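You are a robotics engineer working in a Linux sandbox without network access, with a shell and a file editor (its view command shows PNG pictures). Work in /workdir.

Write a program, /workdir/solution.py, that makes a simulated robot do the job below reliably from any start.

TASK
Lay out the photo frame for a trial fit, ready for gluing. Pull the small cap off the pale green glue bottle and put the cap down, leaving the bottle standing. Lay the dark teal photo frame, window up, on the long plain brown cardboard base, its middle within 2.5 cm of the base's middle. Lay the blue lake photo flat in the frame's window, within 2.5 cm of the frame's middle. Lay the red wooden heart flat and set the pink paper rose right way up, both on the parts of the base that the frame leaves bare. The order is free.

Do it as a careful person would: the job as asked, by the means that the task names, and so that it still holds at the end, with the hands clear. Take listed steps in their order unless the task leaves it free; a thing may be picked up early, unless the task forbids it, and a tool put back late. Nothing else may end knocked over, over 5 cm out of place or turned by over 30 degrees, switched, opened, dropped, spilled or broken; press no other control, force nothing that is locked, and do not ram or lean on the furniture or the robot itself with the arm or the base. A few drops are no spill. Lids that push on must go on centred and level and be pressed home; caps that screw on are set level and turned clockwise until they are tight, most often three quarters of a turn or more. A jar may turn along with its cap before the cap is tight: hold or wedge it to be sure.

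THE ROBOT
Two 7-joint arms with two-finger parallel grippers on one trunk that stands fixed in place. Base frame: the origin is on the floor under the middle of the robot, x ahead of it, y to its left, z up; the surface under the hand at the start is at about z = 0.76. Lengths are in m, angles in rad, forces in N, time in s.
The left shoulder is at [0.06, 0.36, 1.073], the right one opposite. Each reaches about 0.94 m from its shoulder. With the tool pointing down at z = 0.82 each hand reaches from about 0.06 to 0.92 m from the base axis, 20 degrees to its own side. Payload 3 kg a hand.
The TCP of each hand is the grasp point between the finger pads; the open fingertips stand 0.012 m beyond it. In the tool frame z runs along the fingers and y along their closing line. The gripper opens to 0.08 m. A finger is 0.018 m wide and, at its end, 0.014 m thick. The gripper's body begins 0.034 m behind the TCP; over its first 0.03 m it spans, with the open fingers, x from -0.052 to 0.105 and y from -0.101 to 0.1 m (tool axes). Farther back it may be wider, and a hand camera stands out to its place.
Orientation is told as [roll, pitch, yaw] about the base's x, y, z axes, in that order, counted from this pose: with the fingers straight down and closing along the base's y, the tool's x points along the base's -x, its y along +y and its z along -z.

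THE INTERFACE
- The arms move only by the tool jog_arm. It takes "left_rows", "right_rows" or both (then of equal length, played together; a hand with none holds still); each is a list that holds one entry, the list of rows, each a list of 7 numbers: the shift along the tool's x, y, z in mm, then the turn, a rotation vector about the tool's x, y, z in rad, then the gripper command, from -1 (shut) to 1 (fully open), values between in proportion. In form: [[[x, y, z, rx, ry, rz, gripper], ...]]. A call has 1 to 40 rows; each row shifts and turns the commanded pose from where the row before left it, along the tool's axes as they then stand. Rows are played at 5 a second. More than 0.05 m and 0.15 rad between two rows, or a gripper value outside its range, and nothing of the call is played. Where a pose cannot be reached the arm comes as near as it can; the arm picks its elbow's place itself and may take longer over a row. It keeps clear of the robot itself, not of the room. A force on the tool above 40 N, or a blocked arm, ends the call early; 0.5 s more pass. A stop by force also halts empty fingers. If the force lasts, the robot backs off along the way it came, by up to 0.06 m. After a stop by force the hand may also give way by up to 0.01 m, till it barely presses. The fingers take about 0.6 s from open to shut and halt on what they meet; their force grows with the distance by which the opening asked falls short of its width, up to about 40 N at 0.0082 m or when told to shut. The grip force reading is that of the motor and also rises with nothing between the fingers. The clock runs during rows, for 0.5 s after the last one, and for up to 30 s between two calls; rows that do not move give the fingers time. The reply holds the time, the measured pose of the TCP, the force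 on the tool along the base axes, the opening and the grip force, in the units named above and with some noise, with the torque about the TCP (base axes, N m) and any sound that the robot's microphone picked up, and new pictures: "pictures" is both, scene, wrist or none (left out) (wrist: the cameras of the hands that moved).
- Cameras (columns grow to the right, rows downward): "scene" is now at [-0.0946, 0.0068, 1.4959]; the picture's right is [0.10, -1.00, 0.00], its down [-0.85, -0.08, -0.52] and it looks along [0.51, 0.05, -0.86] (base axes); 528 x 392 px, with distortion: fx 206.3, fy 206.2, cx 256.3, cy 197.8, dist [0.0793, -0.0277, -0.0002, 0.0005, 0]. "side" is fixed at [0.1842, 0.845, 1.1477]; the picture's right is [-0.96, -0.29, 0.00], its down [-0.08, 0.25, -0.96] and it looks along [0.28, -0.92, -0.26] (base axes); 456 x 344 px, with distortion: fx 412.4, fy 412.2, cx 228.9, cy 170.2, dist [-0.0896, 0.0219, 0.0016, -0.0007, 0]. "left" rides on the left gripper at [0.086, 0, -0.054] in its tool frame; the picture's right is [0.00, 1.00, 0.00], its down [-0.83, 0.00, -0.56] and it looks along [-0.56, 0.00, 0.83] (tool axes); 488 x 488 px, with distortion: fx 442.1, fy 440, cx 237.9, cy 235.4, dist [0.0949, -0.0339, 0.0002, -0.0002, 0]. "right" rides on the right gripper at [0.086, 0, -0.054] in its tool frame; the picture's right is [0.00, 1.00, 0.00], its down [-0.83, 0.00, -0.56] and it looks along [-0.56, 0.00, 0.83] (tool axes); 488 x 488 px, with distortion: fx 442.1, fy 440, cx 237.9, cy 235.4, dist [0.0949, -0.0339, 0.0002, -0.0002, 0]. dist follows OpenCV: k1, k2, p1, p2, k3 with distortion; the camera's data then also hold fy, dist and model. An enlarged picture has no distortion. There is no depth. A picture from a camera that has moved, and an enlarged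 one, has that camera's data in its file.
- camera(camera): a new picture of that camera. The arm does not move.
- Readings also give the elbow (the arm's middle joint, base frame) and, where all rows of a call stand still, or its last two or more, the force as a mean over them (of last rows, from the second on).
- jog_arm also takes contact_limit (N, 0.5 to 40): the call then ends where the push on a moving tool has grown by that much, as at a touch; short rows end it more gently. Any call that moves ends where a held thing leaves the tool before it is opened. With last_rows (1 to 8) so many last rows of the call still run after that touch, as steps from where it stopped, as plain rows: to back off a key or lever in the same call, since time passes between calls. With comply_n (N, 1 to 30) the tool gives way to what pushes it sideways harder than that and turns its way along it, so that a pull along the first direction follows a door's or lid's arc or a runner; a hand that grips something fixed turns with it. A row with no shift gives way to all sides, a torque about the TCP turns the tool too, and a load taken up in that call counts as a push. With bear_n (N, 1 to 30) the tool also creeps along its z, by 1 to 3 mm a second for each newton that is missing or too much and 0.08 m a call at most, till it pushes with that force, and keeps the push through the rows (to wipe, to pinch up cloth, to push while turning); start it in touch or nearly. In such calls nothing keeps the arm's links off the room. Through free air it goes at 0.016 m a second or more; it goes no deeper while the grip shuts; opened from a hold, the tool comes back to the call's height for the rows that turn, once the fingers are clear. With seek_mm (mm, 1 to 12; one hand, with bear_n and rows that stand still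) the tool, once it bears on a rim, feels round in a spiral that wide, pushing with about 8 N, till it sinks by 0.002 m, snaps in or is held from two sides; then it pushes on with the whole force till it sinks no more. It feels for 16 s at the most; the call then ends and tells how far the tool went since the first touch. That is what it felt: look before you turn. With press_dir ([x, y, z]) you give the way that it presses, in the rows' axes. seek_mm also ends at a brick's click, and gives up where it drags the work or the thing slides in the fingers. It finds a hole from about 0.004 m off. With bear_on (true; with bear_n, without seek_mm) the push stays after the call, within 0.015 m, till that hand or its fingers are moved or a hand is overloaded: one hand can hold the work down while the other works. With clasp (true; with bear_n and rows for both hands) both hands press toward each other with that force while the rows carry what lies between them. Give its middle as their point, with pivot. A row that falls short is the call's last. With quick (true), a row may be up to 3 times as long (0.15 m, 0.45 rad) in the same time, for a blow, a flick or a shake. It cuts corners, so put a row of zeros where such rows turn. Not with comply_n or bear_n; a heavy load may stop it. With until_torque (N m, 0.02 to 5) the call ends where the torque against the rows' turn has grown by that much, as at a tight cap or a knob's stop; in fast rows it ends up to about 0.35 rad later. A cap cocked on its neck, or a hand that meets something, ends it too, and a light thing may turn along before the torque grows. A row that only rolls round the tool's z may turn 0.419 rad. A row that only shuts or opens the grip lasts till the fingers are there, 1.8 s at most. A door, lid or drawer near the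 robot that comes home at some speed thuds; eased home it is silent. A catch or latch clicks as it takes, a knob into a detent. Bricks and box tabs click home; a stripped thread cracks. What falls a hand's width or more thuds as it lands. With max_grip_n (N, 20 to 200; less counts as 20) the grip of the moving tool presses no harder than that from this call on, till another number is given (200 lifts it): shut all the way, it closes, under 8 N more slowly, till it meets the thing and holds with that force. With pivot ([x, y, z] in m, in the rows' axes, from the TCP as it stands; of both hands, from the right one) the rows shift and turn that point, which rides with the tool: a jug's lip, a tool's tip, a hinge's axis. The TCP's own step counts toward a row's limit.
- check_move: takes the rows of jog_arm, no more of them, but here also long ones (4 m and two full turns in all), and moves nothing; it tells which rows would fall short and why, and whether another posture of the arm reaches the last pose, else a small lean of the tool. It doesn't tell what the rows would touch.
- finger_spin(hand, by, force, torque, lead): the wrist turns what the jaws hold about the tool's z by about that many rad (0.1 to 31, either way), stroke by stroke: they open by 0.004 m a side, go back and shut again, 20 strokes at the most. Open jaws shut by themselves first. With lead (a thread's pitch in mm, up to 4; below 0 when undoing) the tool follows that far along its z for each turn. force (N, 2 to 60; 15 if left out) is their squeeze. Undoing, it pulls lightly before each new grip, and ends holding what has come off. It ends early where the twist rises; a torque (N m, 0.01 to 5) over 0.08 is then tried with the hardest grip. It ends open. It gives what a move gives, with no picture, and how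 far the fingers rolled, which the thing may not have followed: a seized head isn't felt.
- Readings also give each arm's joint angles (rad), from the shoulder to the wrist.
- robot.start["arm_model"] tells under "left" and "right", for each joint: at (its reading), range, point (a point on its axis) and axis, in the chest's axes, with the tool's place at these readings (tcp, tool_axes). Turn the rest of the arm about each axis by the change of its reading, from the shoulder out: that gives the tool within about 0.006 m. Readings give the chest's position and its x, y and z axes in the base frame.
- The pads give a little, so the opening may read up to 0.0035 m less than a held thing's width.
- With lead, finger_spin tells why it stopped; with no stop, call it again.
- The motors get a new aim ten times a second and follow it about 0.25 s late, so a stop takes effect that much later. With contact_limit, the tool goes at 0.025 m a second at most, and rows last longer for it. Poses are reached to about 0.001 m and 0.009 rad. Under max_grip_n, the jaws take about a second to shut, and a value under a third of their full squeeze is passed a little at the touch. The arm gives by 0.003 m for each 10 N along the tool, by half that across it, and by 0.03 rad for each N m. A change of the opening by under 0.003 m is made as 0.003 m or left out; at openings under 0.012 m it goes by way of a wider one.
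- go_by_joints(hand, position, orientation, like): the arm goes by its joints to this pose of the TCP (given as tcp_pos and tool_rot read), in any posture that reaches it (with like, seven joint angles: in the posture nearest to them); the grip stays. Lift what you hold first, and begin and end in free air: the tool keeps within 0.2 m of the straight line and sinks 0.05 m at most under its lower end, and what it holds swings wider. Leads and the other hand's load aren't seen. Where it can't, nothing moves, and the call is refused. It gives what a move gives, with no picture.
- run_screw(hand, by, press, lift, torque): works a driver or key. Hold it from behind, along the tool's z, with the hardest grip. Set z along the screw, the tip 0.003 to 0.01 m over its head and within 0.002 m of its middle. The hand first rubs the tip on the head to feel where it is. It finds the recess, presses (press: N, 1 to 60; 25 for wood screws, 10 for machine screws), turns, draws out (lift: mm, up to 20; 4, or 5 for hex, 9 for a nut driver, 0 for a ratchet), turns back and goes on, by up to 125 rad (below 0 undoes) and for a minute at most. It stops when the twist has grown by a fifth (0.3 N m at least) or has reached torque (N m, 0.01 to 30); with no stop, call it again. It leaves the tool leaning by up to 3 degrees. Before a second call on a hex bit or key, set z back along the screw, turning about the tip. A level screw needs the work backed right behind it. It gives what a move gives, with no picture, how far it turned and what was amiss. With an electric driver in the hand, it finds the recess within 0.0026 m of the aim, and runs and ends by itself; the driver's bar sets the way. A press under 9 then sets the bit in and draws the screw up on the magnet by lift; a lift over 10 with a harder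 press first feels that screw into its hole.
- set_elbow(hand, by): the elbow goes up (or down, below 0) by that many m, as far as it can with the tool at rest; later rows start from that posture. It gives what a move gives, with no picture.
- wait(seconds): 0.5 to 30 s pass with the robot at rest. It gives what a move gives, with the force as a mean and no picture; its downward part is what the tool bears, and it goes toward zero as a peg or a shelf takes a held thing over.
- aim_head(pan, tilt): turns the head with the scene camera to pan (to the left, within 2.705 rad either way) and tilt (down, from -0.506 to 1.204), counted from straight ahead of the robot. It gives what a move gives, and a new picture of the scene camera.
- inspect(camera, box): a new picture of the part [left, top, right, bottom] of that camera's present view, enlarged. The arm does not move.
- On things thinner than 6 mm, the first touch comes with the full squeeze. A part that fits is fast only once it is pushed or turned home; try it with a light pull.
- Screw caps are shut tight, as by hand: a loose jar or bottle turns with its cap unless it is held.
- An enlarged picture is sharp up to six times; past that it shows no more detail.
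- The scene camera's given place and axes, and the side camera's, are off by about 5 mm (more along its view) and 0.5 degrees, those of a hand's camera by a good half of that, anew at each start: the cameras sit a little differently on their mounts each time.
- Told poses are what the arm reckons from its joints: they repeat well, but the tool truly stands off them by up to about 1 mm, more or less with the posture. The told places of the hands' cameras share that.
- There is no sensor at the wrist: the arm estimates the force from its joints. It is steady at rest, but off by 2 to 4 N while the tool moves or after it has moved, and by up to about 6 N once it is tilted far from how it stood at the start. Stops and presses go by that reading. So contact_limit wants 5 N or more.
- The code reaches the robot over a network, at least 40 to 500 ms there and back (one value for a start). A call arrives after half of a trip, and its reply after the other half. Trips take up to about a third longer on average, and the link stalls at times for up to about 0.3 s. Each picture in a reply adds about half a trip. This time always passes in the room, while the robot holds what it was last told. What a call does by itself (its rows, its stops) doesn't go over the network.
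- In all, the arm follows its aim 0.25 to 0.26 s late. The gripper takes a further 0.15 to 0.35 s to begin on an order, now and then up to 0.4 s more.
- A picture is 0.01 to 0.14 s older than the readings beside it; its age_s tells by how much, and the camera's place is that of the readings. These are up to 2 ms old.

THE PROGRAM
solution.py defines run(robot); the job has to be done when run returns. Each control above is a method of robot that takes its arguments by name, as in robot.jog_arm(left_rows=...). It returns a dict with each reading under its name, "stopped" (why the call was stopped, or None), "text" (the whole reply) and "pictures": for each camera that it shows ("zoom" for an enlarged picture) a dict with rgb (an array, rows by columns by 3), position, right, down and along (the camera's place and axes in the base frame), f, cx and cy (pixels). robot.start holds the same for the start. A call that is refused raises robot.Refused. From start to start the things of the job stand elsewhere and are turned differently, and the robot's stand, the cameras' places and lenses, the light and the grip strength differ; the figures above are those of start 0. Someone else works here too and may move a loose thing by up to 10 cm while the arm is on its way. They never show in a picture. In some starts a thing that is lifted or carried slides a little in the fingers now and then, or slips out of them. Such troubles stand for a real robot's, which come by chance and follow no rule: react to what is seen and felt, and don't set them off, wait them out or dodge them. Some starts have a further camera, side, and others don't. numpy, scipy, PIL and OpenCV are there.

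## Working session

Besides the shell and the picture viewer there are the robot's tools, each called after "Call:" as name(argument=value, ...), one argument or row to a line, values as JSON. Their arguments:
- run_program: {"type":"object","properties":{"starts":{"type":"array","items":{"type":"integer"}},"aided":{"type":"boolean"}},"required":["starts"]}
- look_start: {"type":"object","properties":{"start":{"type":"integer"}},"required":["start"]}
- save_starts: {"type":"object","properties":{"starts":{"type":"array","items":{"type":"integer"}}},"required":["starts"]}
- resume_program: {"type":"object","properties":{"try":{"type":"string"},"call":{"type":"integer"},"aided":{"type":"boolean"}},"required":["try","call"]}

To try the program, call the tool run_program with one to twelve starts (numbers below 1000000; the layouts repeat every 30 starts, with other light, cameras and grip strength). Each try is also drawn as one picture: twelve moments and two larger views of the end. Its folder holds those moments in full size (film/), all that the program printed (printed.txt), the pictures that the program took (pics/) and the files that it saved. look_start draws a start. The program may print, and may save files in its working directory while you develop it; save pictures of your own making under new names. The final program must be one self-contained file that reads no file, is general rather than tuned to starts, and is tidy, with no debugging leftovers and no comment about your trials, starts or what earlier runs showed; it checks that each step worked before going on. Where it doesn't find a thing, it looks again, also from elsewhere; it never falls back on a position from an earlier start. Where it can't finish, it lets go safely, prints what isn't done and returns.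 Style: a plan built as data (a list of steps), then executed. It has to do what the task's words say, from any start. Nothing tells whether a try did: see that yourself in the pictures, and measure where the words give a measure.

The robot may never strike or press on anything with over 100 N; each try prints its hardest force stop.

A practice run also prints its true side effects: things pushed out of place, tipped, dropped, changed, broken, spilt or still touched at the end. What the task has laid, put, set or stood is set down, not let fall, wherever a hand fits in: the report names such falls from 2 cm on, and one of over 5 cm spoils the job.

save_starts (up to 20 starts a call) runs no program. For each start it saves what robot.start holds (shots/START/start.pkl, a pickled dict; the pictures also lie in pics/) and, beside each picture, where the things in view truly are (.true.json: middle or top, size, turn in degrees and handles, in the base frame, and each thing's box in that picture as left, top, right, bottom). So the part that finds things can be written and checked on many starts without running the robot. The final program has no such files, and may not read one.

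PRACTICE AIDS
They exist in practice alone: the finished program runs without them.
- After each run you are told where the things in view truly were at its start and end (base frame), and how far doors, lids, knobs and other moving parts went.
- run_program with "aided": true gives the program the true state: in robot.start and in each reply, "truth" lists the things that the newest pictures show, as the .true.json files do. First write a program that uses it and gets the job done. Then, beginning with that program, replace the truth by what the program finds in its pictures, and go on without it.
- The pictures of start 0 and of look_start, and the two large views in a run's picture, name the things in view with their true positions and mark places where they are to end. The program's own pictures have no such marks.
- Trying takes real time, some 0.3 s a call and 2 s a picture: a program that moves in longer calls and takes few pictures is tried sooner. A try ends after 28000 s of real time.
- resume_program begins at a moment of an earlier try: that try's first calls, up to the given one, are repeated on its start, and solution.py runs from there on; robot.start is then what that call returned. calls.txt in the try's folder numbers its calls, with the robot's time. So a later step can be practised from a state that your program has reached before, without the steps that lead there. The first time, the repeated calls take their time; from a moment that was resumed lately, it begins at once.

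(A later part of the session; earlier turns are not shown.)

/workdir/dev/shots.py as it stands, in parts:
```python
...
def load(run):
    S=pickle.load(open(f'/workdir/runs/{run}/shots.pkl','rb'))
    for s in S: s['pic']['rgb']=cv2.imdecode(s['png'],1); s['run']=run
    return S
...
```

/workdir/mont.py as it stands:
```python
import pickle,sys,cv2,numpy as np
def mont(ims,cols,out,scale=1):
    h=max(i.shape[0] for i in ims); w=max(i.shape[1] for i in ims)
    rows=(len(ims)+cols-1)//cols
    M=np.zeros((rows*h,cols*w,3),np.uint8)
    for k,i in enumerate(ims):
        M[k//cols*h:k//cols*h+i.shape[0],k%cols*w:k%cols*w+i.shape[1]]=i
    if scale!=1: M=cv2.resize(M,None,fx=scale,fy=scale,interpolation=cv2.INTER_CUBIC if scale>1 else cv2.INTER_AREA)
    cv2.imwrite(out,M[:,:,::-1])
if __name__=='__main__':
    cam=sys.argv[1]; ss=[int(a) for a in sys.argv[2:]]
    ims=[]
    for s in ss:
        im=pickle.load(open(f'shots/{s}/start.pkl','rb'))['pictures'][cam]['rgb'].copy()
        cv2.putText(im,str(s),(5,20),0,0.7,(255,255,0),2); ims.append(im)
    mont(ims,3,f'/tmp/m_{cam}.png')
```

```bash
cd /workdir; cat src/e_job.py
```

```text
# ---------------------------------------------------------------- the job

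VIEW_DISTANCE = {'base': 0.34, 'frame': 0.26, 'photo': 0.22, 'heart': 0.18, 'rose': 0.18, 'bottle': 0.24, 'cap': 0.18}
CARRY_HEIGHT = 0.035  # of a thing's underside over the table: clear of a rose on the base
BOTTLE_GRIP_HEIGHT = 0.069
OVERHANG = 0.03
ROUND = np.arange(-180, 180, 30) * DEG


def view_of(name, thing, axes):
    """The pose with these tool axes from which the hand camera has a thing in its middle."""
    middle = thing.at + UP * SIZE[name][2] / 2
    return Pose(middle - axes @ (CAMERA_PLACE + VIEW_DISTANCE[name] * CAMERA_AXIS), axes)


def leanings(heading, place, shoulder):
    """Upright tool axes and, for a place far from or close to the shoulder, leaning ones; with their costs."""
    outward, reach = np.sign(np.cos(heading - bearing(place - shoulder))), apart(place, shoulder)
    leans = [0, 12, 24] if reach > 0.73 else [0, -12] if reach < 0.33 else [0]
    return [(tool(heading, (90 - outward * lean) * DEG), abs(lean) / 40) for lean in leans]


def tips_on(point, axes):
    """The pose that has the lowest edge of the fingertips at a point."""
    low_side = -np.sign(axes[2, 0]) * FINGER_HALF_WIDTH
    tilted = min(1.0, abs(axes[2, 0]) / 0.4)
    over = axes @ [0.4 * tilted * low_side, 0, FINGERTIP]
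    return Pose(point - at_height(over, axes[2] @ [low_side, 0, FINGERTIP]), axes)


def fingertips(pose, width):
    """Points on the ends of the fingers at an opening."""
    across = [side * (width / 2 + out) for side in (-1, 1) for out in (0, FINGER_THICKNESS + 0.002)]
    return pose.at + lattice([-FINGER_HALF_WIDTH, FINGER_HALF_WIDTH], across, [FINGERTIP]) @ pose.axes.T


def under_photo(foot, heading, slope, dip, roll, depth, width):
    """The pose whose lower finger reaches by depth under the near end of a photo that slopes up from its far end."""
    end = foot + SIZE['photo'][0] * (np.sin(slope) * UP - np.cos(slope) * flat(heading))
    axes = tool(heading, dip)
    return Pose(end + axes @ [width / 2, 0, depth - FINGERTIP], tool(heading, dip, roll))


class Job:
    """What is known of the table, and the steps of the work."""

    def __init__(self, robot):
        self.robot = robot
        self.left, self.right = Hand(robot, 'left'), Hand(robot, 'right')
        self.things = {}
        self.edge = Room.PLATFORM.at[0] + Room.PLATFORM.length / 2
        self.clutter = None
        self.camera_trued = self.looked_over = False
        self.bottle_home = self.bottle_grip = None

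    # ---- looking

    def room(self, hand, target=None):
        other = self.right if hand is self.left else self.left
        boxes = {name: box_of(name, thing) for name, thing in self.things.items()}
        targets = [boxes.pop(target)] if target in boxes else []
        return Room(self.edge, list(boxes.values()), targets, *other.balls())

    def space(self, points, *without):
        """How far places on the table are from clutter and from the known things."""
        points = np.asarray(points) * [1, 1, 0]
        gaps = [box_gap(box_of(name, thing), points) for name, thing in self.things.items() if name not in without]
        return np.min([self.clutter.sample(points), *gaps], axis=0)

    def park(self):
        for hand, side in ((self.right, -1), (self.left, 1)):
            aside = Pose(np.array([0.42, side * 0.45, 1.15]), TOOL_AT_REST)
            if not hand.is_at(aside) and not (hand is self.left and self.bottle_grip):
                hand.begin([Option([aside])], self.room(hand))

    def is_parked(self):
        return all(hand.pose.at[2] > 1.1 and abs(hand.pose.at[1]) > 0.4 for hand in (self.left, self.right))

    def look(self, name, hand=None, headings=ROUND):
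        """Measures a thing with a hand camera, looking for it anew if it is not where it was."""
        hand = hand or self.right
        self.sight(hand, name, lambda thing: [
            Option([view_of(name, thing, axes)], cost) for heading in headings
            for axes, cost in leanings(heading, thing.at, hand.arm.shoulder)])
        return self.things[name]

    def sight(self, hand, name, options_for):
        """Looks at a thing from the start of the best route to it; gives that route as it suits what was seen."""
        for _ in range(4):
            if name not in self.things:
                self.survey()
            if name not in self.things:
                continue
            hand.asked = OPEN
            hand.begin(options_for(self.things[name]), self.room(hand, name))
            if not self.measure(hand, name):
                del self.things[name]
                continue
            near = [option for option in options_for(self.things[name]) if hand.is_at(option.poses[0], 0.035, 20 * DEG)]
            route = hand.arm.choose(hand.joints, near, self.room(hand, name)) if near else None
            if route:
                return route
        raise Setback(f'the {name} was not found')

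    def look_over(self):
        """Measures the base and whatever is thought to lie on it."""
        on_base = [name for name in ('frame', 'photo', 'heart', 'rose')
                   if name in self.things and self.things[name].at[2] > TABLE + 0.005]
        self.look('base')
        for name in on_base:
            self.things[name] = true_thing(name)

    def true_camera(self):
        """Finds how far the right hand's camera is off its given place, from two opposed views of the frame."""
        self.right.camera_error = np.zeros(3)
        across = np.column_stack([np.cross([0, 1, 0], CAMERA_AXIS), [0, 1, 0]])
        seen, effects = [], []
        for heading in (90 * DEG, -90 * DEG):
            seen.append(self.look('frame', headings=[heading]).at)
            axes = self.right.pose.axes
            moves, ray = axes @ across, axes @ CAMERA_AXIS
            effects.append((moves - np.outer(ray, moves[2]) / ray[2])[:2])
        error = np.linalg.solve(effects[0] - effects[1], (seen[1] - seen[0])[:2])
        if np.linalg.norm(error) > 0.012:
            raise Setback('the frame was moved between the two views')
        self.right.camera_error = across @ error
        self.things['frame'] = self.things['frame']._replace(at=seen[1] + np.r_[effects[1] @ error, 0])
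        self.camera_trued = True

    # ---- taking and setting down

    def grasp(self, hand, name, least, most, force=20):
        hand.jaws(0, force)
        self.check_hold(hand, name, least, most)

    @staticmethod
    def check_hold(hand, name, least, most):
        if not least <= hand.opening <= most:
            raise Setback(f'the {name} is not in the fingers (opening {hand.opening:.4f} m)')

    def set_down(self, hand, name, pose, width):
        """Lowers what a hand holds till it rests, lets go and draws the fingers clear."""
        held = hand.opening
        hand.move(shifted(pose, 0.008 * UP), step=0.01)
        hand.feel(shifted(pose, -0.002 * UP))
        self.check_hold(hand, name, held / 2, held + 0.01)
        hand.jaws(width)
        hand.move(shifted(hand.pose, 0.05 * UP), step=0.015)

    def let_go(self):
        """After a setback: sets down what the right hand may still hold, and draws it clear."""
        hand = self.right
        if hand.asked == 0 and hand.opening > 0.0006:
            hand.feel(Pose(at_height(hand.pose.at, TABLE), hand.pose.axes))
            hand.play([shifted(hand.pose, 0.001 * UP)], 0.003)
        if hand.asked == 0:
            hand.jaws(hand.opening + 0.016)
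        hand.play([backed(hand.pose, 0.03)], 0.01)

    # ---- bottle and cap

    def bottle_spot(self):
        """A clear place for the bottle that both hands reach, away from the rest of the work."""
        places = lattice(np.arange(self.edge + 0.06, 0.62, 0.01), np.arange(0.16, 0.42, 0.01), [TABLE])
        work = np.min([box_gap(box_of(name, self.things[name]), places)
                       for name in ('frame', 'photo', 'base') if name in self.things], axis=0)
        reach = np.linalg.norm((places - self.right.arm.shoulder)[:, :2], axis=1)
        score = (4 * np.minimum(self.space(places, 'bottle'), 0.055) + 2 * np.minimum(work, 0.13)
                 - 3 * np.maximum(reach - 0.82, 0) - 0.3 * np.linalg.norm(places[:, :2] - [0.5, 0.3], axis=1))
        return places[np.argmax(score)]

    def take_bottle(self, goal):
        """Takes the bottle by its side with the left hand and stands it at a place, still held."""
        hand = self.left

        def options(bottle):
            found = []
            for swerve in np.arange(-60, 46, 15) * DEG:
                heading = bearing(bottle.at - hand.arm.shoulder) + swerve
                grip = Pose(bottle.at + BOTTLE_GRIP_HEIGHT * UP, tool(heading, 6 * DEG))
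                end = carried(grip, Thing(bottle.at, heading), goal(heading))
                found.append(Option([shifted(backed(grip, 0.1), 0.03 * UP), backed(grip, 0.045), grip,
                                     shifted(grip, 0.02 * UP), shifted(end, 0.02 * UP), end], 0.1 * abs(swerve), heading))
            return found

        route = self.sight(hand, 'bottle', options)
        self.bottle_home = self.bottle_home or Thing(self.things['bottle'].at, route.note)
        hand.move(route.poses[1], step=0.015)
        if hand.feel(route.poses[2], force=8):
            raise Setback('the left hand met something on its way to the bottle')
        self.grasp(hand, 'bottle', 0.033, 0.043)
        self.bottle_grip = True
        self.carry_bottle(goal(route.note))

    def carry_bottle(self, goal):
        hand = self.left
        end = Pose(goal.at + BOTTLE_GRIP_HEIGHT * UP, tool(goal.yaw, 6 * DEG))
        try:
            hand.move(shifted(hand.pose, 0.02 * UP), shifted(end, 0.02 * UP), shifted(end, 0.006 * UP), step=0.012)
            hand.feel(shifted(end, -0.001 * UP), force=6)
            self.check_hold(hand, 'bottle', 0.033, 0.043)
        finally:
            self.things['bottle'] = Thing(at_height(hand.pose.at, TABLE), 0.0)

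    def release_bottle(self):
        hand = self.left
        self.bottle_grip = None
        hand.jaws(OPEN)
        hand.move(backed(hand.pose, 0.07), step=0.012)

    def hold_bottle(self):
        spot = self.bottle_spot()
        self.take_bottle(lambda heading: Thing(spot, -90 * DEG))

    def uncap(self):
        hand, bottle = self.right, self.things['bottle']
        facing = bearing(-self.left.pose.axes[:, 2])
        places = np.array([bottle.at + reach * flat(facing + np.pi + side * DEG)
                           for reach in (0.06, 0.08) for side in range(-60, 61, 20)])
        way_home = np.linspace(bottle.at, self.bottle_home.at, 20)
        off_way = np.linalg.norm(places[:, None] - way_home, axis=2).min(1)
        score = (2 * np.minimum(self.space(places, 'bottle'), 0.035) + 2 * np.minimum(places[:, 0] - self.edge, 0.06)
                 + np.minimum(off_way, 0.06) + 0.1 * places[:, 1])
        seat, options = Thing(bottle.at + CAP_SEAT * UP, 0.0), []
        for dip, (place, merit) in product((55 * DEG, 65 * DEG), zip(places, score)):
            grip = Pose(seat.at + 0.017 * UP, tool(facing, dip))
            end = carried(grip, seat, Thing(place, 0.0))
            options.append(Option([backed(grip, 0.06), grip, shifted(grip, 0.028 * UP),
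                                   raised(end, grip.at[2] + 0.028), end], -10 * merit, Thing(place, 0.0)))
        hand.asked = 0.035
        route = hand.begin(options, self.room(hand))
        _, grip, pulled, over, end = route.poses
        self.measure(hand, 'bottle')
        hand.move(backed(grip, 0.03), step=0.01)
        if hand.feel(grip, force=8):
            raise Setback('the right hand met something on its way to the cap')
        self.grasp(hand, 'cap', 0.008, 0.017)
        hand.move(pulled, step=0.003)
        self.check_hold(hand, 'cap', 0.008, 0.017)
        hand.move(over, step=0.015)
        hand.move(shifted(end, 0.02 * UP), step=0.02)
        self.set_down(hand, 'cap', end, 0.035)
        self.things['cap'] = route.note

    def return_bottle(self):
        self.carry_bottle(self.bottle_home)
        self.release_bottle()

    # ---- heart, rose and frame

    def frame_on_base(self):
        frame, base = self.things.get('frame'), self.things.get('base')
        return bool(frame and base and apart(frame.at, base.at) < 0.012
                    and abs(wrap(frame.yaw - base.yaw - np.pi / 2, np.pi)) < 15 * DEG)

    def frame_goal(self):
        base = self.things['base']
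        return self.things['frame'] if self.frame_on_base() else Thing(base.at + SIZE['base'][2] * UP, base.yaw + np.pi / 2)

    def on_bare_base(self, name):
        if not {name, 'base'} <= set(self.things):
            return False
        middle = at_height(self.things[name].at, 0)
        return (box_gap(box_of('base', self.things['base']), middle) < -0.015
                and box_gap(box_of('frame', self.frame_goal()), middle) > SIZE[name][1] / 2 + 0.004)

    def bare_spot(self, name):
        """The middle of the base's bare end that falls to the heart or the rose."""
        base = self.things['base']
        shift = to_local(base, self.frame_goal().at)[0]
        ends = [to_world(base, [shift / 2 + side * (SIZE['base'][0] + SIZE['frame'][1]) / 4, 0, SIZE['base'][2]])
                for side in (-1, 1)]
        own = self.things[name].at
        other = self.things.get({'heart': 'rose', 'rose': 'heart'}[name])
        if other is None:
            return min(ends, key=lambda end: apart(end, own))
        costs = [apart(ends[k], own) + apart(ends[1 - k], other.at) + (apart(ends[k], other.at) < 0.05) for k in (0, 1)]
        return ends[int(np.argmin(costs))]

    def finger_cost(self, pose, width, name):
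        """Grows as the open fingers come near other things."""
        tips = fingertips(pose, width)
        below = [other for other, thing in self.things.items() if thing.at[2] + SIZE[other][2] < tips[:, 2].min() + 0.002]
        return 60 * max(0, 0.012 - self.space(tips, name, *below).min())

    def lay_trim(self, name):
        """Moves the heart or the rose onto a bare end of the base."""
        hand = self.right
        width = SIZE[name][1] + 0.018

        def options(thing):
            found, spot = [], self.bare_spot(name)
            for closing, offset, cost in (HEART_GRIPS if name == 'heart' else ROSE_GRIPS):
                for side in (-1, 1):
                    heading = thing.yaw + closing + side * np.pi / 2
                    for axes, lean_cost in leanings(heading, thing.at, hand.arm.shoulder):
                        grip = tips_on(to_world(thing, [*offset, 0.001]), axes)
                        for spin in (-60 * DEG, 0, 60 * DEG):
                            end = carried(grip, thing, Thing(spot, thing.yaw + spin))
                            high = grip.at[2] - thing.at[2] + max(TABLE + CARRY_HEIGHT, thing.at[2] + 0.02)
                            found.append(Option(
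                                [view_of(name, thing, axes), shifted(grip, 0.025 * UP), grip, raised(grip, high), raised(end, high), end],
                                cost + lean_cost + 0.05 * abs(spin) + self.finger_cost(grip, width, name)
                                + self.finger_cost(end, width, name), spot))
            return found

        route = self.sight(hand, name, options)
        _, above, grip, lifted, over, end = route.poses
        hand.asked = width
        hand.move(above, shifted(grip, 0.016 * UP), step=0.015)
        hand.feel(shifted(grip, -0.004 * UP))
        if hand.pose.at[2] > grip.at[2] + 0.002:
            raise Setback(f'the fingers came down on something beside the {name}')
        hand.move(shifted(hand.pose, 0.0007 * UP), step=0.003)
        self.grasp(hand, name, 0.017, 0.036)
        try:
            hand.move(lifted, over, step=0.015)
            self.set_down(hand, name, end, hand.opening + 0.014)
        finally:
            self.things[name] = self.lying(name, hand.pose.at, self.things[name].yaw)
        self.look_over()

    def lay_frame(self):
        hand = self.right
        base = self.things['base']
        border = (SIZE['frame'][1] + WINDOW[1]) / 4

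        def options(frame):
            found = []
            for side, facing, crossing in product((-1, 1), (0, np.pi), (-np.pi / 2, np.pi / 2)):
                for axes, cost in leanings(frame.yaw + facing, frame.at, hand.arm.shoulder):
                    grip = tips_on(to_world(frame, [0, side * border, WINDOW_FLOOR + 0.002]), axes)
                    goal = Thing(base.at + SIZE['base'][2] * UP, base.yaw + crossing)
                    end = carried(grip, frame, goal)
                    high = grip.at[2] - frame.at[2] + max(TABLE + CARRY_HEIGHT, frame.at[2] + 0.02)
                    found.append(Option(
                        [view_of('frame', frame, axes), shifted(grip, 0.025 * UP), grip, raised(grip, high), raised(end, high), end],
                        cost + self.finger_cost(grip, 0.04, 'frame') + self.finger_cost(end, 0.04, 'frame'), goal))
            return found

        route = self.sight(hand, 'frame', options)
        _, above, grip, lifted, over, end = route.poses
        hand.asked = 0.04
        hand.move(above, shifted(grip, 0.012 * UP), step=0.02)
        if hand.feel(grip) and hand.pose.at[2] > grip.at[2] + 0.002:
            raise Setback('the fingers came down on the frame')
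        self.grasp(hand, 'frame', 0.015, 0.026)
        try:
            hand.move(lifted, over, step=0.015)
            self.set_down(hand, 'frame', end, 0.036)
        finally:
            spin = bearing(hand.pose.axes[:, 1]) - bearing(grip.axes[:, 1])
            frame = self.things['frame']
            self.things['frame'] = self.lying('frame', hand.pose.at + turned(spin * UP) @ (frame.at - grip.at), frame.yaw + spin)
        self.look_over()

    # ---- photo

    def photo_in_window(self):
        if not {'photo', 'frame'} <= set(self.things):
            return False
        corners = lattice([-0.5, 0.5], [-0.5, 0.5], [0]) * SIZE['photo']
        local = to_local(self.things['frame'], to_world(self.things['photo'], corners))
        return bool(np.all(np.abs(local[:, :2]) < np.array(WINDOW) / 2 + 0.001))

    def slide_photo(self, path_for):
        """Presses on the photo with both fingertips and slides it along the places that path_for gives."""
        hand = self.right

        def options(photo):
            photo = photo._replace(yaw=wrap(photo.yaw, np.pi))
            found, path = [], path_for(photo)
            for facing in (0, np.pi):
                for axes, cost in leanings(photo.yaw + facing, photo.at, hand.arm.shoulder):
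                    press = tips_on(to_world(photo, [0.006, 0, SIZE['photo'][2]]), axes)
                    found.append(Option([view_of('photo', photo, axes), shifted(press, 0.012 * UP), press,
                                         *[carried(press, photo, place) for place in path]], cost, path[-1]))
            return found

        route = self.sight(hand, 'photo', options)
        _, above, press, *path = route.poses
        hand.asked = 0.024
        hand.move(shifted(above, 0.02 * UP), above, step=0.02)
        if not hand.feel(shifted(press, -0.006 * UP)):
            raise Setback('the fingers did not meet the photo')
        hand.play([shifted(pose, (hand.pose.at[2] - press.at[2]) * UP) for pose in path], 0.008, bear_n=5)
        hand.move(shifted(hand.pose, 0.03 * UP), step=0.01)
        self.things['photo'] = route.note

    def way_to_edge(self, photo):
        """Two places by which the photo slides clear of other things till it juts over the table's edge."""
        outline = lattice([-0.5, 0, 0.5], [-0.5, 0, 0.5], [0]) * SIZE['photo']
        best = None
        for back, aside, end_y in product((0.0, 0.05, 0.12), np.arange(-0.04, 0.13, 0.02), np.arange(-0.12, 0.17, 0.02)):
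            end = np.array([self.edge - OVERHANG + SIZE['photo'][0] / 2, end_y, photo.at[2]])
            via = np.array([max(end[0], photo.at[0] - back), photo.at[1] + aside, photo.at[2]])
            middles = np.vstack([np.linspace(photo.at, via, 6), np.linspace(via, end, 14)])
            space = self.space(middles[:, None] + outline, 'photo').min(1)
            cost = (np.sum(np.maximum(0.025 - space, 0) ** 2) * 500 + apart(photo.at, via) + apart(via, end)
                    + 0.3 * abs(end_y - 0.02))
            if best is None or cost < best[0]:
                best = cost, [Thing(via, photo.yaw if back == aside == 0 else 0.0), Thing(end, 0.0)]
        return best[1]

    def juts_out(self):
        photo = self.things['photo']
        return (abs(self.edge - photo.at[0] + SIZE['photo'][0] / 2 - OVERHANG) < 0.006
                and abs(wrap(photo.yaw, np.pi)) < 8 * DEG)

    def lay_photo(self):
        hand = self.right
        self.look_at_edge()
        for _ in range(3):
            self.slide_photo(self.way_to_edge)
            frame = self.look('frame')
            self.look('photo', headings=np.array([-60, -30, 0, 30, 60]) * DEG)
            if self.juts_out():
                break
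        else:
            raise Setback('the photo did not come to the edge of the table')
        photo = self.things['photo']
        heading = wrap(photo.yaw, np.pi)
        foot = at_height(photo.at + flat(heading) * SIZE['photo'][0] / 2, TABLE)
        options = []
        for roll, facing, dip in product((np.pi / 2, -np.pi / 2), (0, np.pi), np.array([46, 54, 62]) * DEG):
            scoop = [under_photo(foot + 0.002 * part * flat(heading), heading, 14 * DEG * part, (49 - 9 * part) * DEG, roll, 0.017, OPEN)
                     for part in (0, 0.5, 1)]
            before = shifted(scoop[0], -0.004 * flat(heading))
            way = frame.yaw + facing
            goal = frame.at + (WINDOW_FLOOR + 0.0005) * UP + (WINDOW[0] / 2 - 0.005) * flat(way)
            stood = under_photo(goal, way, dip + 2 * DEG, dip, roll, 0.014, 0)
            lowered = [under_photo(goal, way, slope, dip + part * (62 * DEG - dip), roll, 0.012, 0.03)
                       for part, slope in zip((0.25, 0.5, 0.75, 1), np.linspace(dip - 7 * DEG, 16 * DEG, 5)[1:])]
            options.append(Option([backed(before, 0.07), before, *scoop, shifted(scoop[-1], [0.04, 0, 0.045]),
                                   shifted(stood, 0.025 * UP), stood, *lowered,
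                                   shifted(lowered[-1], -0.014 * flat(way))], abs(dip - 46 * DEG), way))
        hand.asked = OPEN
        poses = hand.begin(options, self.room(hand, 'photo')).poses
        hand.move(poses[1], step=0.01)
        hand.move(*poses[2:5], step=0.005)
        self.grasp(hand, 'photo', 0.0006, 0.004, force=200)
        hand.move(*poses[5:7], step=0.015)
        hand.move(poses[7], step=0.005)
        self.check_hold(hand, 'photo', 0.0006, 0.004)
        self.dump('stood')
        hand.jaws(0.03)
        self.dump('opened')
        hand.move(*poses[8:12], step=0.005)
        self.dump('lowered')
        hand.move(poses[12], shifted(poses[12], 0.04 * UP), step=0.005)
        self.things['photo'] = Thing(frame.at + WINDOW_FLOOR * UP, frame.yaw)
        self.look_over()

    def lying(self, name, place, yaw):
        """A thing at a place, at the height of what it would lie on there."""
        ground, height = at_height(place, 0), TABLE
        base, frame = self.things.get('base'), self.things.get('frame')
        if name != 'base' and base and box_gap(box_of('base', base), ground) < 0:
            height += SIZE['base'][2]
        if name not in ('base', 'frame') and frame and box_gap(box_of('frame', frame), ground) < 0:
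            inside = np.all(np.abs(to_local(frame, ground)[:2]) < np.array(WINDOW) / 2)
            height = frame.at[2] + (WINDOW_FLOOR if inside else SIZE['frame'][2])
        return Thing(at_height(place, height), yaw)


ROSE_GRIPS = [(closing * DEG, (0, 0), 0) for closing in range(0, 180, 30)]
HEART_GRIPS = [(90 * DEG, (0.006, 0), 0.1), (45 * DEG, (0.002, 0.0035), 0), (-45 * DEG, (0.002, -0.0035), 0)]
```

```bash
cd /workdir/dev; for f in aided.py mka.sh mock.py mk2.sh shots.py lay.py stats.py rect.py sub.py; do echo "=== $f"; cat $f; done
```

```text
=== aided.py
import pickle, time
NAMES={'bottle':'glue bottle','frame':'photo frame','base':'cardboard base','photo':'lake photo','heart':'wooden heart','rose':'rolled paper rose','cap':'glue bottle cap'}
TRUTH={}; SHOTS=[]; LOG=[]
def log(*a): LOG.append(' '.join(map(str,a)))
def note(rep):
    tr=rep.get('truth')
    if tr:
        if isinstance(tr,dict): tr=tr.get('things',tr)
        for t in tr:
            if 'centre' in t: TRUTH[t['name']]=t
    return rep
def true_thing(name):
    t=TRUTH.get(NAMES[name])
    if t is None: return None
    if name=='photo':
        c=np.array(t['own_corners']); return Thing(np.r_[c.mean(0)[:2],c[:,2].min()],bearing(c[2]+c[3]-c[1]-c[0]))
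    return Thing(np.r_[t['centre'][:2],t['foot_top_z'][0]],(t['yaw']+HEART_TURN*(name=='heart')+90)*DEG)
HEART_TURN=0
class Spy:
    def __init__(s,robot):
        s.r=robot; s.start=note(robot.start); s.Refused=robot.Refused; s.n=0; s.tag=''
    def __getattr__(s,k):
        def call(**a):
            s.n+=1
            rep=note(getattr(s.r,k)(**a))
            for c,p in (rep.get('pictures') or {}).items():
                SHOTS.append(dict(call=s.n,tag=s.tag,cam=c,pic={k:v for k,v in p.items() if k!='rgb'},png=cv2.imencode('.png',p['rgb'])[1],truth={n:true_thing(n) and tuple(true_thing(n)) for n in NAMES}))
            if k in('jog_arm','go_by_joints'):
                h=a.get('hand') or ('left' if 'left_rows' in a else 'right')
                log(f"  {s.n} t={rep['t']} {k[:3]} {h[0]} n={len(a.get(h+'_rows',[[]])[0])} p={rep[h+'_tcp_pos']} F={rep[h+'_contact_force']} op={rep[h+'_opening']} {rep['stopped'] or ''}",'' if 'like' not in a else np.round(np.array(a['like'])-rep[h+'_joint angles'],2))
            return rep
        return call
class NoClutter:
    def sample(s,p): return np.full(np.shape(p)[:-1],1.0)
def a_survey(self):
    self.park()
    self.robot.tag='survey'
    pic=self.robot.aim_head(pan=0.0,tilt=0.82)['pictures']['scene']
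    H,W=pic['rgb'].shape[:2]
    for y in (0.22,-0.22):
        d=np.array([0.56,y,0.76])-pic['position']; u,v=pic['cx']+pic['f']*(d@pic['right'])/(d@pic['along']),pic['cy']+pic['f']*(d@pic['down'])/(d@pic['along'])
        hw=0.45*pic['f']; hh=hw*H/W
        self.robot.inspect(camera='scene',box=[int(u-hw),int(v-hh),int(u+hw),int(v+hh)])
    first=not self.things
    for n in NAMES:
        if n!='cap' and true_thing(n) and not(n=='bottle' and self.bottle_grip): self.things[n]=true_thing(n)
    if first: self.edge=round((self.things['photo'].at[0])/0.05)*0.05-0.38
    self.clutter=NoClutter()
def a_measure(self,hand,name):
    self.robot.tag=name
    hand.picture()
    t=true_thing(name)
    if name in self.things and apart(t.at,self.things[name].at)>0.015: print('MOVED',name,np.round(self.things[name].at,3),np.round(t.at,3),self.robot.n)
    if not(name=='bottle' and self.bottle_grip): self.things[name]=t
    log(' seen',name,np.round(t.at,3),round(t.yaw/DEG))
    return True
def a_edge(self):
    hand=self.right; hand.asked=OPEN
    t=Thing(np.array([self.edge,0.02,TABLE]),0)
    hand.begin([Option([view_of('photo',t,tool(0.0))])],self.room(hand))
    self.robot.tag='edge'; hand.picture()
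def a_dump(self,tag):
    self.robot.tag=tag
    self.right.picture()
    log(' dump',tag,TRUTH.get('lake photo',{}).get('own_corners'))
Job.survey=a_survey; Job.measure=a_measure; Job.look_at_edge=a_edge; Job.dump=a_dump
def run(robot):
    robot=Spy(robot); job=Job(robot)
    steps=[('survey',job.survey,lambda:bool(job.things)),('cal',job.true_camera,lambda:job.camera_trued),
      ('hold',job.hold_bottle,lambda:job.bottle_grip),('cap',job.uncap,lambda:'cap' in job.things),
      ('base',job.look_over,None),('heart',lambda:job.lay_trim('heart'),lambda:job.on_bare_base('heart')),('rose',lambda:job.lay_trim('rose'),lambda:job.on_bare_base('rose')),
      ('frame',job.lay_frame,job.frame_on_base),('photo',job.lay_photo,job.photo_in_window),
      ('back',job.return_bottle,lambda:not job.bottle_grip),('park',job.park,job.is_parked)]
    try:
        for name,act,ok in steps:
            for k in range(2):
                log('STEP',name,k)
                try: act()
                except Setback as e:
                    print('SETBACK',name,e); log('SETBACK',e); job.let_go()
                if ok is None or ok(): break
            else: print('NOT DONE',name)
    finally:
        open('log.txt','w').write('\n'.join(LOG)); pickle.dump(SHOTS,open('shots.pkl','wb'))
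=== mka.sh
cd /workdir; cat src/a_head.py src/b_arm.py src/c_hand.py src/e_job.py dev/aided.py > solution.py; python3 -c "import solution"
=== mock.py
"""Kinematic stand-in for the robot: only for checking routes offline."""
import sys,time,io,contextlib,importlib.util,numpy as np
sys.path.insert(0,'/workdir/dev'); import lay
spec=importlib.util.spec_from_file_location('S',sys.argv[1]); S=importlib.util.module_from_spec(spec); spec.loader.exec_module(S)
from scipy.spatial.transform import Rotation as Rot
DEG=S.DEG
class Mock:
    Refused=RuntimeError
    def __init__(m,s,jit=0):
        st=lay.start(s%30); th=lay.things(s%30); rng=np.random.default_rng(s)
        m.T={k:S.Thing(S.at_height(th[n]['centre'],0.76),(th[n].get('yaw',-83)+90)*DEG) for k,n in S.NAMES.items() if k!='cap'}
        m.edge=m.T['photo'].at[0]-0.38
        if s>=30:
            k=['base','heart','rose','frame','bottle'][(s//30-1)%5]
            for _ in range(200):
                t=S.Thing(m.T[k].at+rng.uniform(0.04,0.1)*S.flat(rng.uniform(0,7)),m.T[k].yaw+rng.uniform(-.5,.5))
                P=S.to_world(t,S.lattice(np.linspace(-.5,.5,7),np.linspace(-.5,.5,5),[0])*S.SIZE[k])*[1,1,0]
                if P[:,0].min()>m.edge+0.01 and all(S.box_gap(S.box_of(o,m.T[o]),P).min()>0.015 for o in m.T if o!=k) and t.at[0]<0.92: m.T[k]=t; break
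        m.arm={h:S.Arm(st['arm_model'][h],np.array(st['chest position'])) for h in('left','right')}
        m.q={h:np.array(st[h+'_joint angles']) for h in m.arm}; m.op={h:0.08 for h in m.arm}; m.held={h:None for h in m.arm}
        m.t=0; m.calls=0; m.pic=st['pictures']; m.swings=0; m.minlim=9; m.npic=0
        m.start={**st,**m.rep()}
    def pose(m,h):
        a,R=m.arm[h].forward(m.q[h][None])[:2]; return S.Pose(a[0],R[0])
    def rep(m,stop=None):
        r={'t':round(m.t,1),'stopped':stop}
        for h in m.arm:
            p=m.pose(h); r[h+'_tcp_pos']=np.round(p.at,4).tolist(); r[h+'_tool_rot']=Rot.from_matrix(p.axes@S.TOOL_AT_REST).as_euler('xyz').tolist()
            r[h+'_joint angles']=m.q[h].tolist(); r[h+'_opening']=m.op[h]; r[h+'_contact_force']=[0,0,0]; r[h+'_grip_force']=20
        S.true_thing=lambda n: m.T.get(n)
        return r
    def support(m,p,skip=None):
        z=0.76
        for k in('base','frame'):
            if k!=skip and S.box_gap(S.box_of(k,m.T[k]),p*[1,1,0])<0: z=max(z,m.T[k].at[2]+(0.01 if k=='base' else 0.004))
        return z
    def jog_arm(m,**a):
        h='left' if 'left_rows' in a else 'right'; rows=a[h+'_rows'][0]; p=m.pose(h); m.calls+=1; m.t+=0.8; stop=None
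        assert len(rows)<=40
        for r in rows:
            assert np.linalg.norm(r[:3])<=50 and np.linalg.norm(r[3:6])<=0.15
            old=p; p=S.Pose(p.at+p.axes@r[:3]/1000,p.axes@S.turned(r[3:6])); m.t+=max(0.2,np.linalg.norm(r[:3])/25 if 'contact_limit' in a else 0)
            q=m.q[h][None]
            for _ in range(4): q,_m=m.arm[h].follow(q,S.Pose(p.at[None],p.axes[None]))
            m.q[h]=q[0]; m.minlim=min(m.minlim,np.minimum(q-m.arm[h].low,m.arm[h].high-q).min())
            k=m.held[h] or ('photo' if 'bear_n' in a else None)
            if k:
                d=p.axes@old.axes.T; m.T[k]=S.Thing(p.at+d@(m.T[k].at-old.at),m.T[k].yaw+Rot.from_matrix(d).as_rotvec()[2])
            w=(r[6]+1)*0.04
            if w<1e-6 and not m.held[h]:
                k=min(m.T,key=lambda k:np.linalg.norm(m.T[k].at+[0,0,0.06*(k=='bottle')]-p.at)-{'frame':.04,'photo':.04,'base':-1}.get(k,0))
                if k=='bottle' and h=='right': k='cap'; m.T[k]=S.Thing(m.T['bottle'].at+[0,0,.109],0)
                m.held[h]=k; m.op[h]={'cap':.0126,'bottle':.038,'heart':.027,'rose':.024,'frame':.0187,'photo':.0017}[k]; m.t+=2
            elif w>1e-6:
                k=m.held[h]; m.op[h]=w; m.held[h]=None
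                if k=='photo': m.T[k]=S.Thing(m.T['frame'].at+[0,0,.004],m.T['frame'].yaw)
                elif k: m.T[k]=m.T[k]._replace(at=S.at_height(m.T[k].at,m.support(m.T[k].at,k)))
            if 'contact_limit' in a:
                k=m.held[h]; low=m.T[k].at if k else min(S.fingertips(p,m.op[h]),key=lambda v:v[2])
                if low[2]<m.support(m.T[k].at if k else p.at,k)+0.0005 and p.at[0]>m.edge: stop='force'; break
        return m.rep(stop)
    def go_by_joints(m,hand,position,orientation,like):
        m.t+=1.5+np.abs(m.q[hand]-like).max(); m.q[hand]=np.array(like); m.calls+=1; m.swings+=1; return m.rep()
    def camera(m,camera): m.calls+=1; m.npic+=1; return {**m.rep(),'pictures':m.pic}
    def aim_head(m,**a): return m.camera('scene')
    def inspect(m,**a): return m.camera('scene')
class Quiet(S.Spy):
    def __getattr__(s,k):
        def call(**a):
            rep=getattr(s.r,k)(**a)
            if k in('jog_arm','go_by_joints'):
                h=a.get('hand') or ('left' if 'left_rows' in a else 'right'); print(' ',k,h,rep['t'],rep[h+'_tcp_pos'],np.round(rep[h+'_joint angles'],2),rep['stopped'] or '')
            return rep
        return call
S.Spy=Quiet; S.log=print
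import os; os.chdir('/tmp')
for s in eval(sys.argv[2]):
    m=Mock(s); t0=time.time(); f=io.StringIO()
    with contextlib.redirect_stdout(f): S.run(m)
    out=f.getvalue(); step=''; bad=[]
    for l in out.splitlines():
        if l.startswith('STEP'): step=l
        if l.startswith(('SETBACK','NOT DONE')): bad.append(step[5:]+': '+l)
    if len(sys.argv)>3: print(out)
    print(s,f'sim {m.t:.0f}s calls {m.calls} pics {m.npic} swings {m.swings} lim {m.minlim:.2f} cpu {time.time()-t0:.0f}s',bad or '',flush=True)
=== mk2.sh
cd /workdir/dev; (OMP_NUM_THREADS=1 python3 mock.py ${3:-../solution.py} "range($1,$2,2)" > /tmp/a.txt &  OMP_NUM_THREADS=1 python3 mock.py ${3:-../solution.py} "range($1+1,$2,2)" > /tmp/b.txt; wait); sort -n /tmp/a.txt /tmp/b.txt > /tmp/c.txt
grep '\[' /tmp/c.txt | cut -c1-260; awk '{s+=$3; c+=$5; w+=$9; n++; if($11<0.02)l++} END{print n,"runs: sim",s/n,"calls",c/n,"swings",w/n,"at limit",l}' /tmp/c.txt
=== shots.py
import sys,pickle,cv2,numpy as np
sys.path.insert(0,'/workdir')
from mont import mont
def load(run):
    S=pickle.load(open(f'/workdir/runs/{run}/shots.pkl','rb'))
    for s in S: s['pic']['rgb']=cv2.imdecode(s['png'],1); s['run']=run
    return S
def lab(s):
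    im=s['pic']['rgb'].copy(); cv2.putText(im,f"{s['run'][:3]}/{s['run'][9:]} {s['call']} {s['tag']}",(5,24),0,0.8,(255,255,0),2); return im
if __name__=='__main__':
    ims=[]
    for a in sys.argv[3:]:
        run,*sel=a.split(':'); 
        for s in load(run):
            if not sel or s['tag'] in sel or str(s['call']) in sel or s['cam'] in sel: ims.append(lab(s))
    mont(ims,int(sys.argv[1]),'/tmp/m.png',float(sys.argv[2]))
=== lay.py
import json,pickle,numpy as np
def things(s):
    th={}
    for c in ['scene','left','right','side']:
        try: d=json.load(open(f'/workdir/shots/{s}/pics/000_{c}.true.json'))
        except: continue
        for t in d['things']:
            if 'centre' in t: th.setdefault(t['name'],t)
    return th
def start(s): return pickle.load(open(f'/workdir/shots/{s}/start.pkl','rb'))
if __name__=='__main__':
    for s in range(30):
        th=things(s); 
        try: th={**things(s+30),**th}
        except: pass
        o=f'{s:2d}'
        for n in ['glue bottle','photo frame','cardboard base','lake photo','wooden heart','rolled paper rose']:
            t=th.get(n)
            if not t: o+=' | -'; continue
            o+=' | %.3f %6.3f'%tuple(t['centre'][:2])
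            if n in('cardboard base',): o+=' %4d'%((t['yaw']+90+90)%180-90)
        print(o)
    th=things(0)
    for n in ['glue bottle','photo frame','cardboard base','lake photo','wooden heart','rolled paper rose','glue bottle cap']: print(th[n])
    print(start(0)['arm_model']['left'])
=== stats.py
import glob,os
exec(open('/workdir/src/a_head.py').read())
from xlib import project
import lay, shots
NAMES={'bottle':'glue bottle','frame':'photo frame','base':'cardboard base','photo':'lake photo','heart':'wooden heart','rose':'rolled paper rose'}
def arr(p): return {k:(np.array(v) if isinstance(v,list) else v) for k,v in p.items()}
def feats(p):
    rgb=cv2.GaussianBlur(p['rgb'].astype(np.float32),(0,0),0.8)
    L=np.log(rgb+8)
    g=lattice(np.arange(0.3,0.95,0.01),np.arange(-0.45,0.4,0.01),[0.76]); uv=project(p,g); H,W=rgb.shape[:2]
    ok=(uv[:,0]>0)&(uv[:,0]<W-1)&(uv[:,1]>0)&(uv[:,1]<H-1)&((g-p['position'])@p['along']>0.02)
    v=L[uv[ok,1].astype(int),uv[ok,0].astype(int)]
    if len(v)<30: return None
    b=v.sum(1); lo,hi=np.percentile(b,[60,90]); w=np.median(v[(b>=lo)&(b<=hi)],0)
    L=L-w; return np.dstack([L[...,0]-L[...,1],L[...,2]-L[...,1],L[...,1]]),w
def regions(T,cam):
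    o={}
    def g(n,xs,ys,z): return to_world(T[n],lattice(xs,ys,[z]))
    ls=np.linspace
    if 'frame' in T: o['frame']=g('frame',ls(-.065,.065,9),ls(-.045,.045,7),.01)
    if 'base' in T: o['base']=g('base',ls(-.05,.05,9),ls(-.03,.03,7),.01)
    if 'heart' in T: o['heart']=g('heart',ls(-.003,.004,4),ls(-.004,.004,4),.004)
    if 'rose' in T: o['rose']=g('rose',ls(-.006,.006,5),ls(-.006,.006,5),.008)
    if 'photo' in T:
        for k,(a,b) in {'sky':(.03,.04),'snow':(.012,.022),'mid':(-.008,.008),'refl':(-.025,-.012),'lake':(-.04,-.03)}.items(): o[k]=g('photo',ls(a,b,4),ls(-.022,.022,7),.001)
    if 'bottle' in T:
        b=T['bottle'].at; d=flat(bearing(cam-b)); n=np.cross(UP,d)
        for k,z,r in(('collar',.102,.011),('label',.045,.0195),('body',.074,.0195)): o[k]=np.array([b+UP*(z+dz)+r*(d*np.cos(a)+n*np.sin(a)) for a in ls(-.6,.6,5) for dz in(-.002,0,.002)])
    return o
R={}
for run in sorted(glob.glob('/workdir/runs/01[12]_*')):
    for s in shots.load(os.path.basename(run)):
        p=arr(s['pic'])
        if s['cam']=='scene' or s['tag'] not in('survey','frame','base','heart','rose','photo','bottle'): continue
        T={k:Thing(*v) for k,v in s['truth'].items() if v and (k==s['tag'] or s['cam']=='zoom') and v[0][2]<0.765 and k!='cap'}
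        if s['tag']=='base' and s['call']>62: continue
        if s['tag']=='bottle' and s['cam']=='right': continue
        f=feats(p)
        if f is None: continue
        F,w=f; H,W=F.shape[:2]
        if s['tag']!='survey' and s['tag']!='base' or s['cam']=='zoom' or 1:
          for k,P in regions(T,p['position']).items():
            uv=project(p,P)
            if s['cam']=='zoom' and k in('heart','rose','collar','body','label','snow','sky','mid','refl','lake'): continue
            if (uv>0).all() and (uv<[W-1,H-1]).all(): R.setdefault(k,[]).append(np.median(F[uv[:,1].astype(int),uv[:,0].astype(int)],0))
        R.setdefault('white',[]).append([w[0]-w[1],w[2]-w[1],w[1]])
for s in range(40):
    st=lay.start(s); th=lay.things(s)
    T={k:Thing(at_height(th[n]['centre'],TABLE),(th[n].get('yaw',-83)+90)*DEG) for k,n in NAMES.items() if n in th}
    for c in('left','right'):
        p=arr(st['pictures'][c]); f=feats(p)
        if f is None: continue
        F,w=f; H,W=F.shape[:2]
        for k,P in regions(T,p['position']).items():
            uv=project(p,P)
            if (uv>0).all() and (uv<[W-1,H*0.73]).all(): R.setdefault(k+'_s',[]).append(np.median(F[uv[:,1].astype(int),uv[:,0].astype(int)],0))
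        R.setdefault('white_s',[]).append([w[0]-w[1],w[2]-w[1],w[1]])
np.set_printoptions(precision=2,suppress=True,linewidth=170)
for k in sorted(R):
    v=np.array(R[k]); q=np.percentile(v,[0,10,50,90,100],axis=0); print(f'{k:9s}{len(v):3d} r',q[:,0],'b',q[:,1],'l',q[:,2])
=== rect.py
import sys,json,pickle,cv2,numpy as np
from xlib import *
sys.path.insert(0,'/workdir')
from mont import mont
def load(png):
    d=json.load(open(png[:-4]+'.json')); d={k:(np.array(v) if isinstance(v,list) else v) for k,v in d.items()}
    d['rgb']=cv2.imread(png)[:,:,::-1].copy(); return d
def ortho(pic,x0,x1,y0,y1,z,res,grid=None):
    xs=np.arange(x1,x0,-res); ys=np.arange(y1,y0,-res)
    Xg,Yg=np.meshgrid(xs,ys,indexing='ij')
    uv=project(pic,np.stack([Xg,Yg,np.full_like(Xg,z)],-1)).astype(np.float32)
    im=cv2.remap(pic['rgb'],uv[...,0],uv[...,1],cv2.INTER_LINEAR)
    if grid:
        for x in np.arange(np.ceil(x0/grid)*grid,x1,grid):
            r=int(round((x1-x)/res)); cv2.line(im,(0,r),(12,r),(255,0,0),1); cv2.putText(im,f'{x:.2f}',(14,r+4),0,0.35,(255,0,0),1)
            im[min(r,len(im)-1),::6]=(255,0,0)
        for y in np.arange(np.ceil(y0/grid)*grid,y1,grid):
            c=int(round((y1-y)/res)); cv2.putText(im,f'{y:.2f}',(c-12,12),0,0.35,(255,0,0),1); im[::6,min(c,im.shape[1]-1)]=(255,0,0)
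    return im
if __name__=='__main__':
    ims=[]
    for s in (0,23,5,24):
        p=pickle.load(open(f'../shots/{s}/start.pkl','rb'))['pictures']['scene']
        ims.append(ortho(p,-0.05,1.1,-0.6,0.6,0.76 if s!=24 else 0.74,0.002,0.1))
    p=load('../runs/003_start0/pics/012_right.png')
    ims.append(ortho(p,0.37,0.56,-0.03,0.11,0.77,0.0003,0.02))
    p=load('../runs/003_start0/pics/018_right.png')
    ims.append(ortho(p,0.41,0.68,-0.32,-0.02,0.77,0.0005,0.02))
    mont(ims,3,'/tmp/m.png')
=== sub.py
def sub(p,*pairs):
    s=open(p).read()
    for a,b in pairs:
        assert s.count(a)==1,(a,s.count(a)); s=s.replace(a,b)
    open(p,'w').write(s)
def between(p,a,b,new):
    s=open(p).read(); i=s.index(a); j=s.index(b,i) if b else len(s); open(p,'w').write(s[:i]+new+s[j:])
```

```bash
cd /workdir/dev; python3 - <<'E'
import shots
d=shots.load('012_start4')
for s in d:
    print(s['call'],s['tag'],s['cam'],s['pic']['rgb'].shape, len(s['truth']) if s['truth'] else None)
import pprint
pprint.pprint(d[1]['truth'],width=220,compact=True)
E
```

```text
3 survey scene (392, 528, 3) 7
4 survey zoom (393, 528, 3) 7
5 survey zoom (393, 528, 3) 7
8 frame right (488, 488, 3) 7
12 frame right (488, 488, 3) 7
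14 bottle left (488, 488, 3) 7
21 bottle right (488, 488, 3) 7
33 base right (488, 488, 3) 7
35 heart right (488, 488, 3) 7
46 base right (488, 488, 3) 7
48 rose right (488, 488, 3) 7
59 base right (488, 488, 3) 7
61 frame right (488, 488, 3) 7
71 base right (488, 488, 3) 7
73 edge right (488, 488, 3) 7
75 photo right (488, 488, 3) 7
82 frame right (488, 488, 3) 7
84 photo right (488, 488, 3) 7
91 stood right (488, 488, 3) 7
93 opened right (488, 488, 3) 7
95 lowered right (488, 488, 3) 7
98 base right (488, 488, 3) 7
{'base': (array([ 0.682, -0.182,  0.76 ]), -0.9075712110370514),
 'bottle': (array([0.684, 0.081, 0.76 ]), 4.5553093477052),
 'cap': (array([0.684, 0.081, 0.869]), 4.5553093477052),
 'frame': (array([0.56 , 0.103, 0.76 ]), 0.0),
 'heart': (array([ 0.872, -0.288,  0.76 ]), 1.5009831567151235),
 'photo': (array([ 0.75   , -0.01025,  0.76   ]), np.float64(0.11922354503950504)),
 'rose': (array([ 0.517, -0.299,  0.76 ]), -1.0471975511965976)}
```

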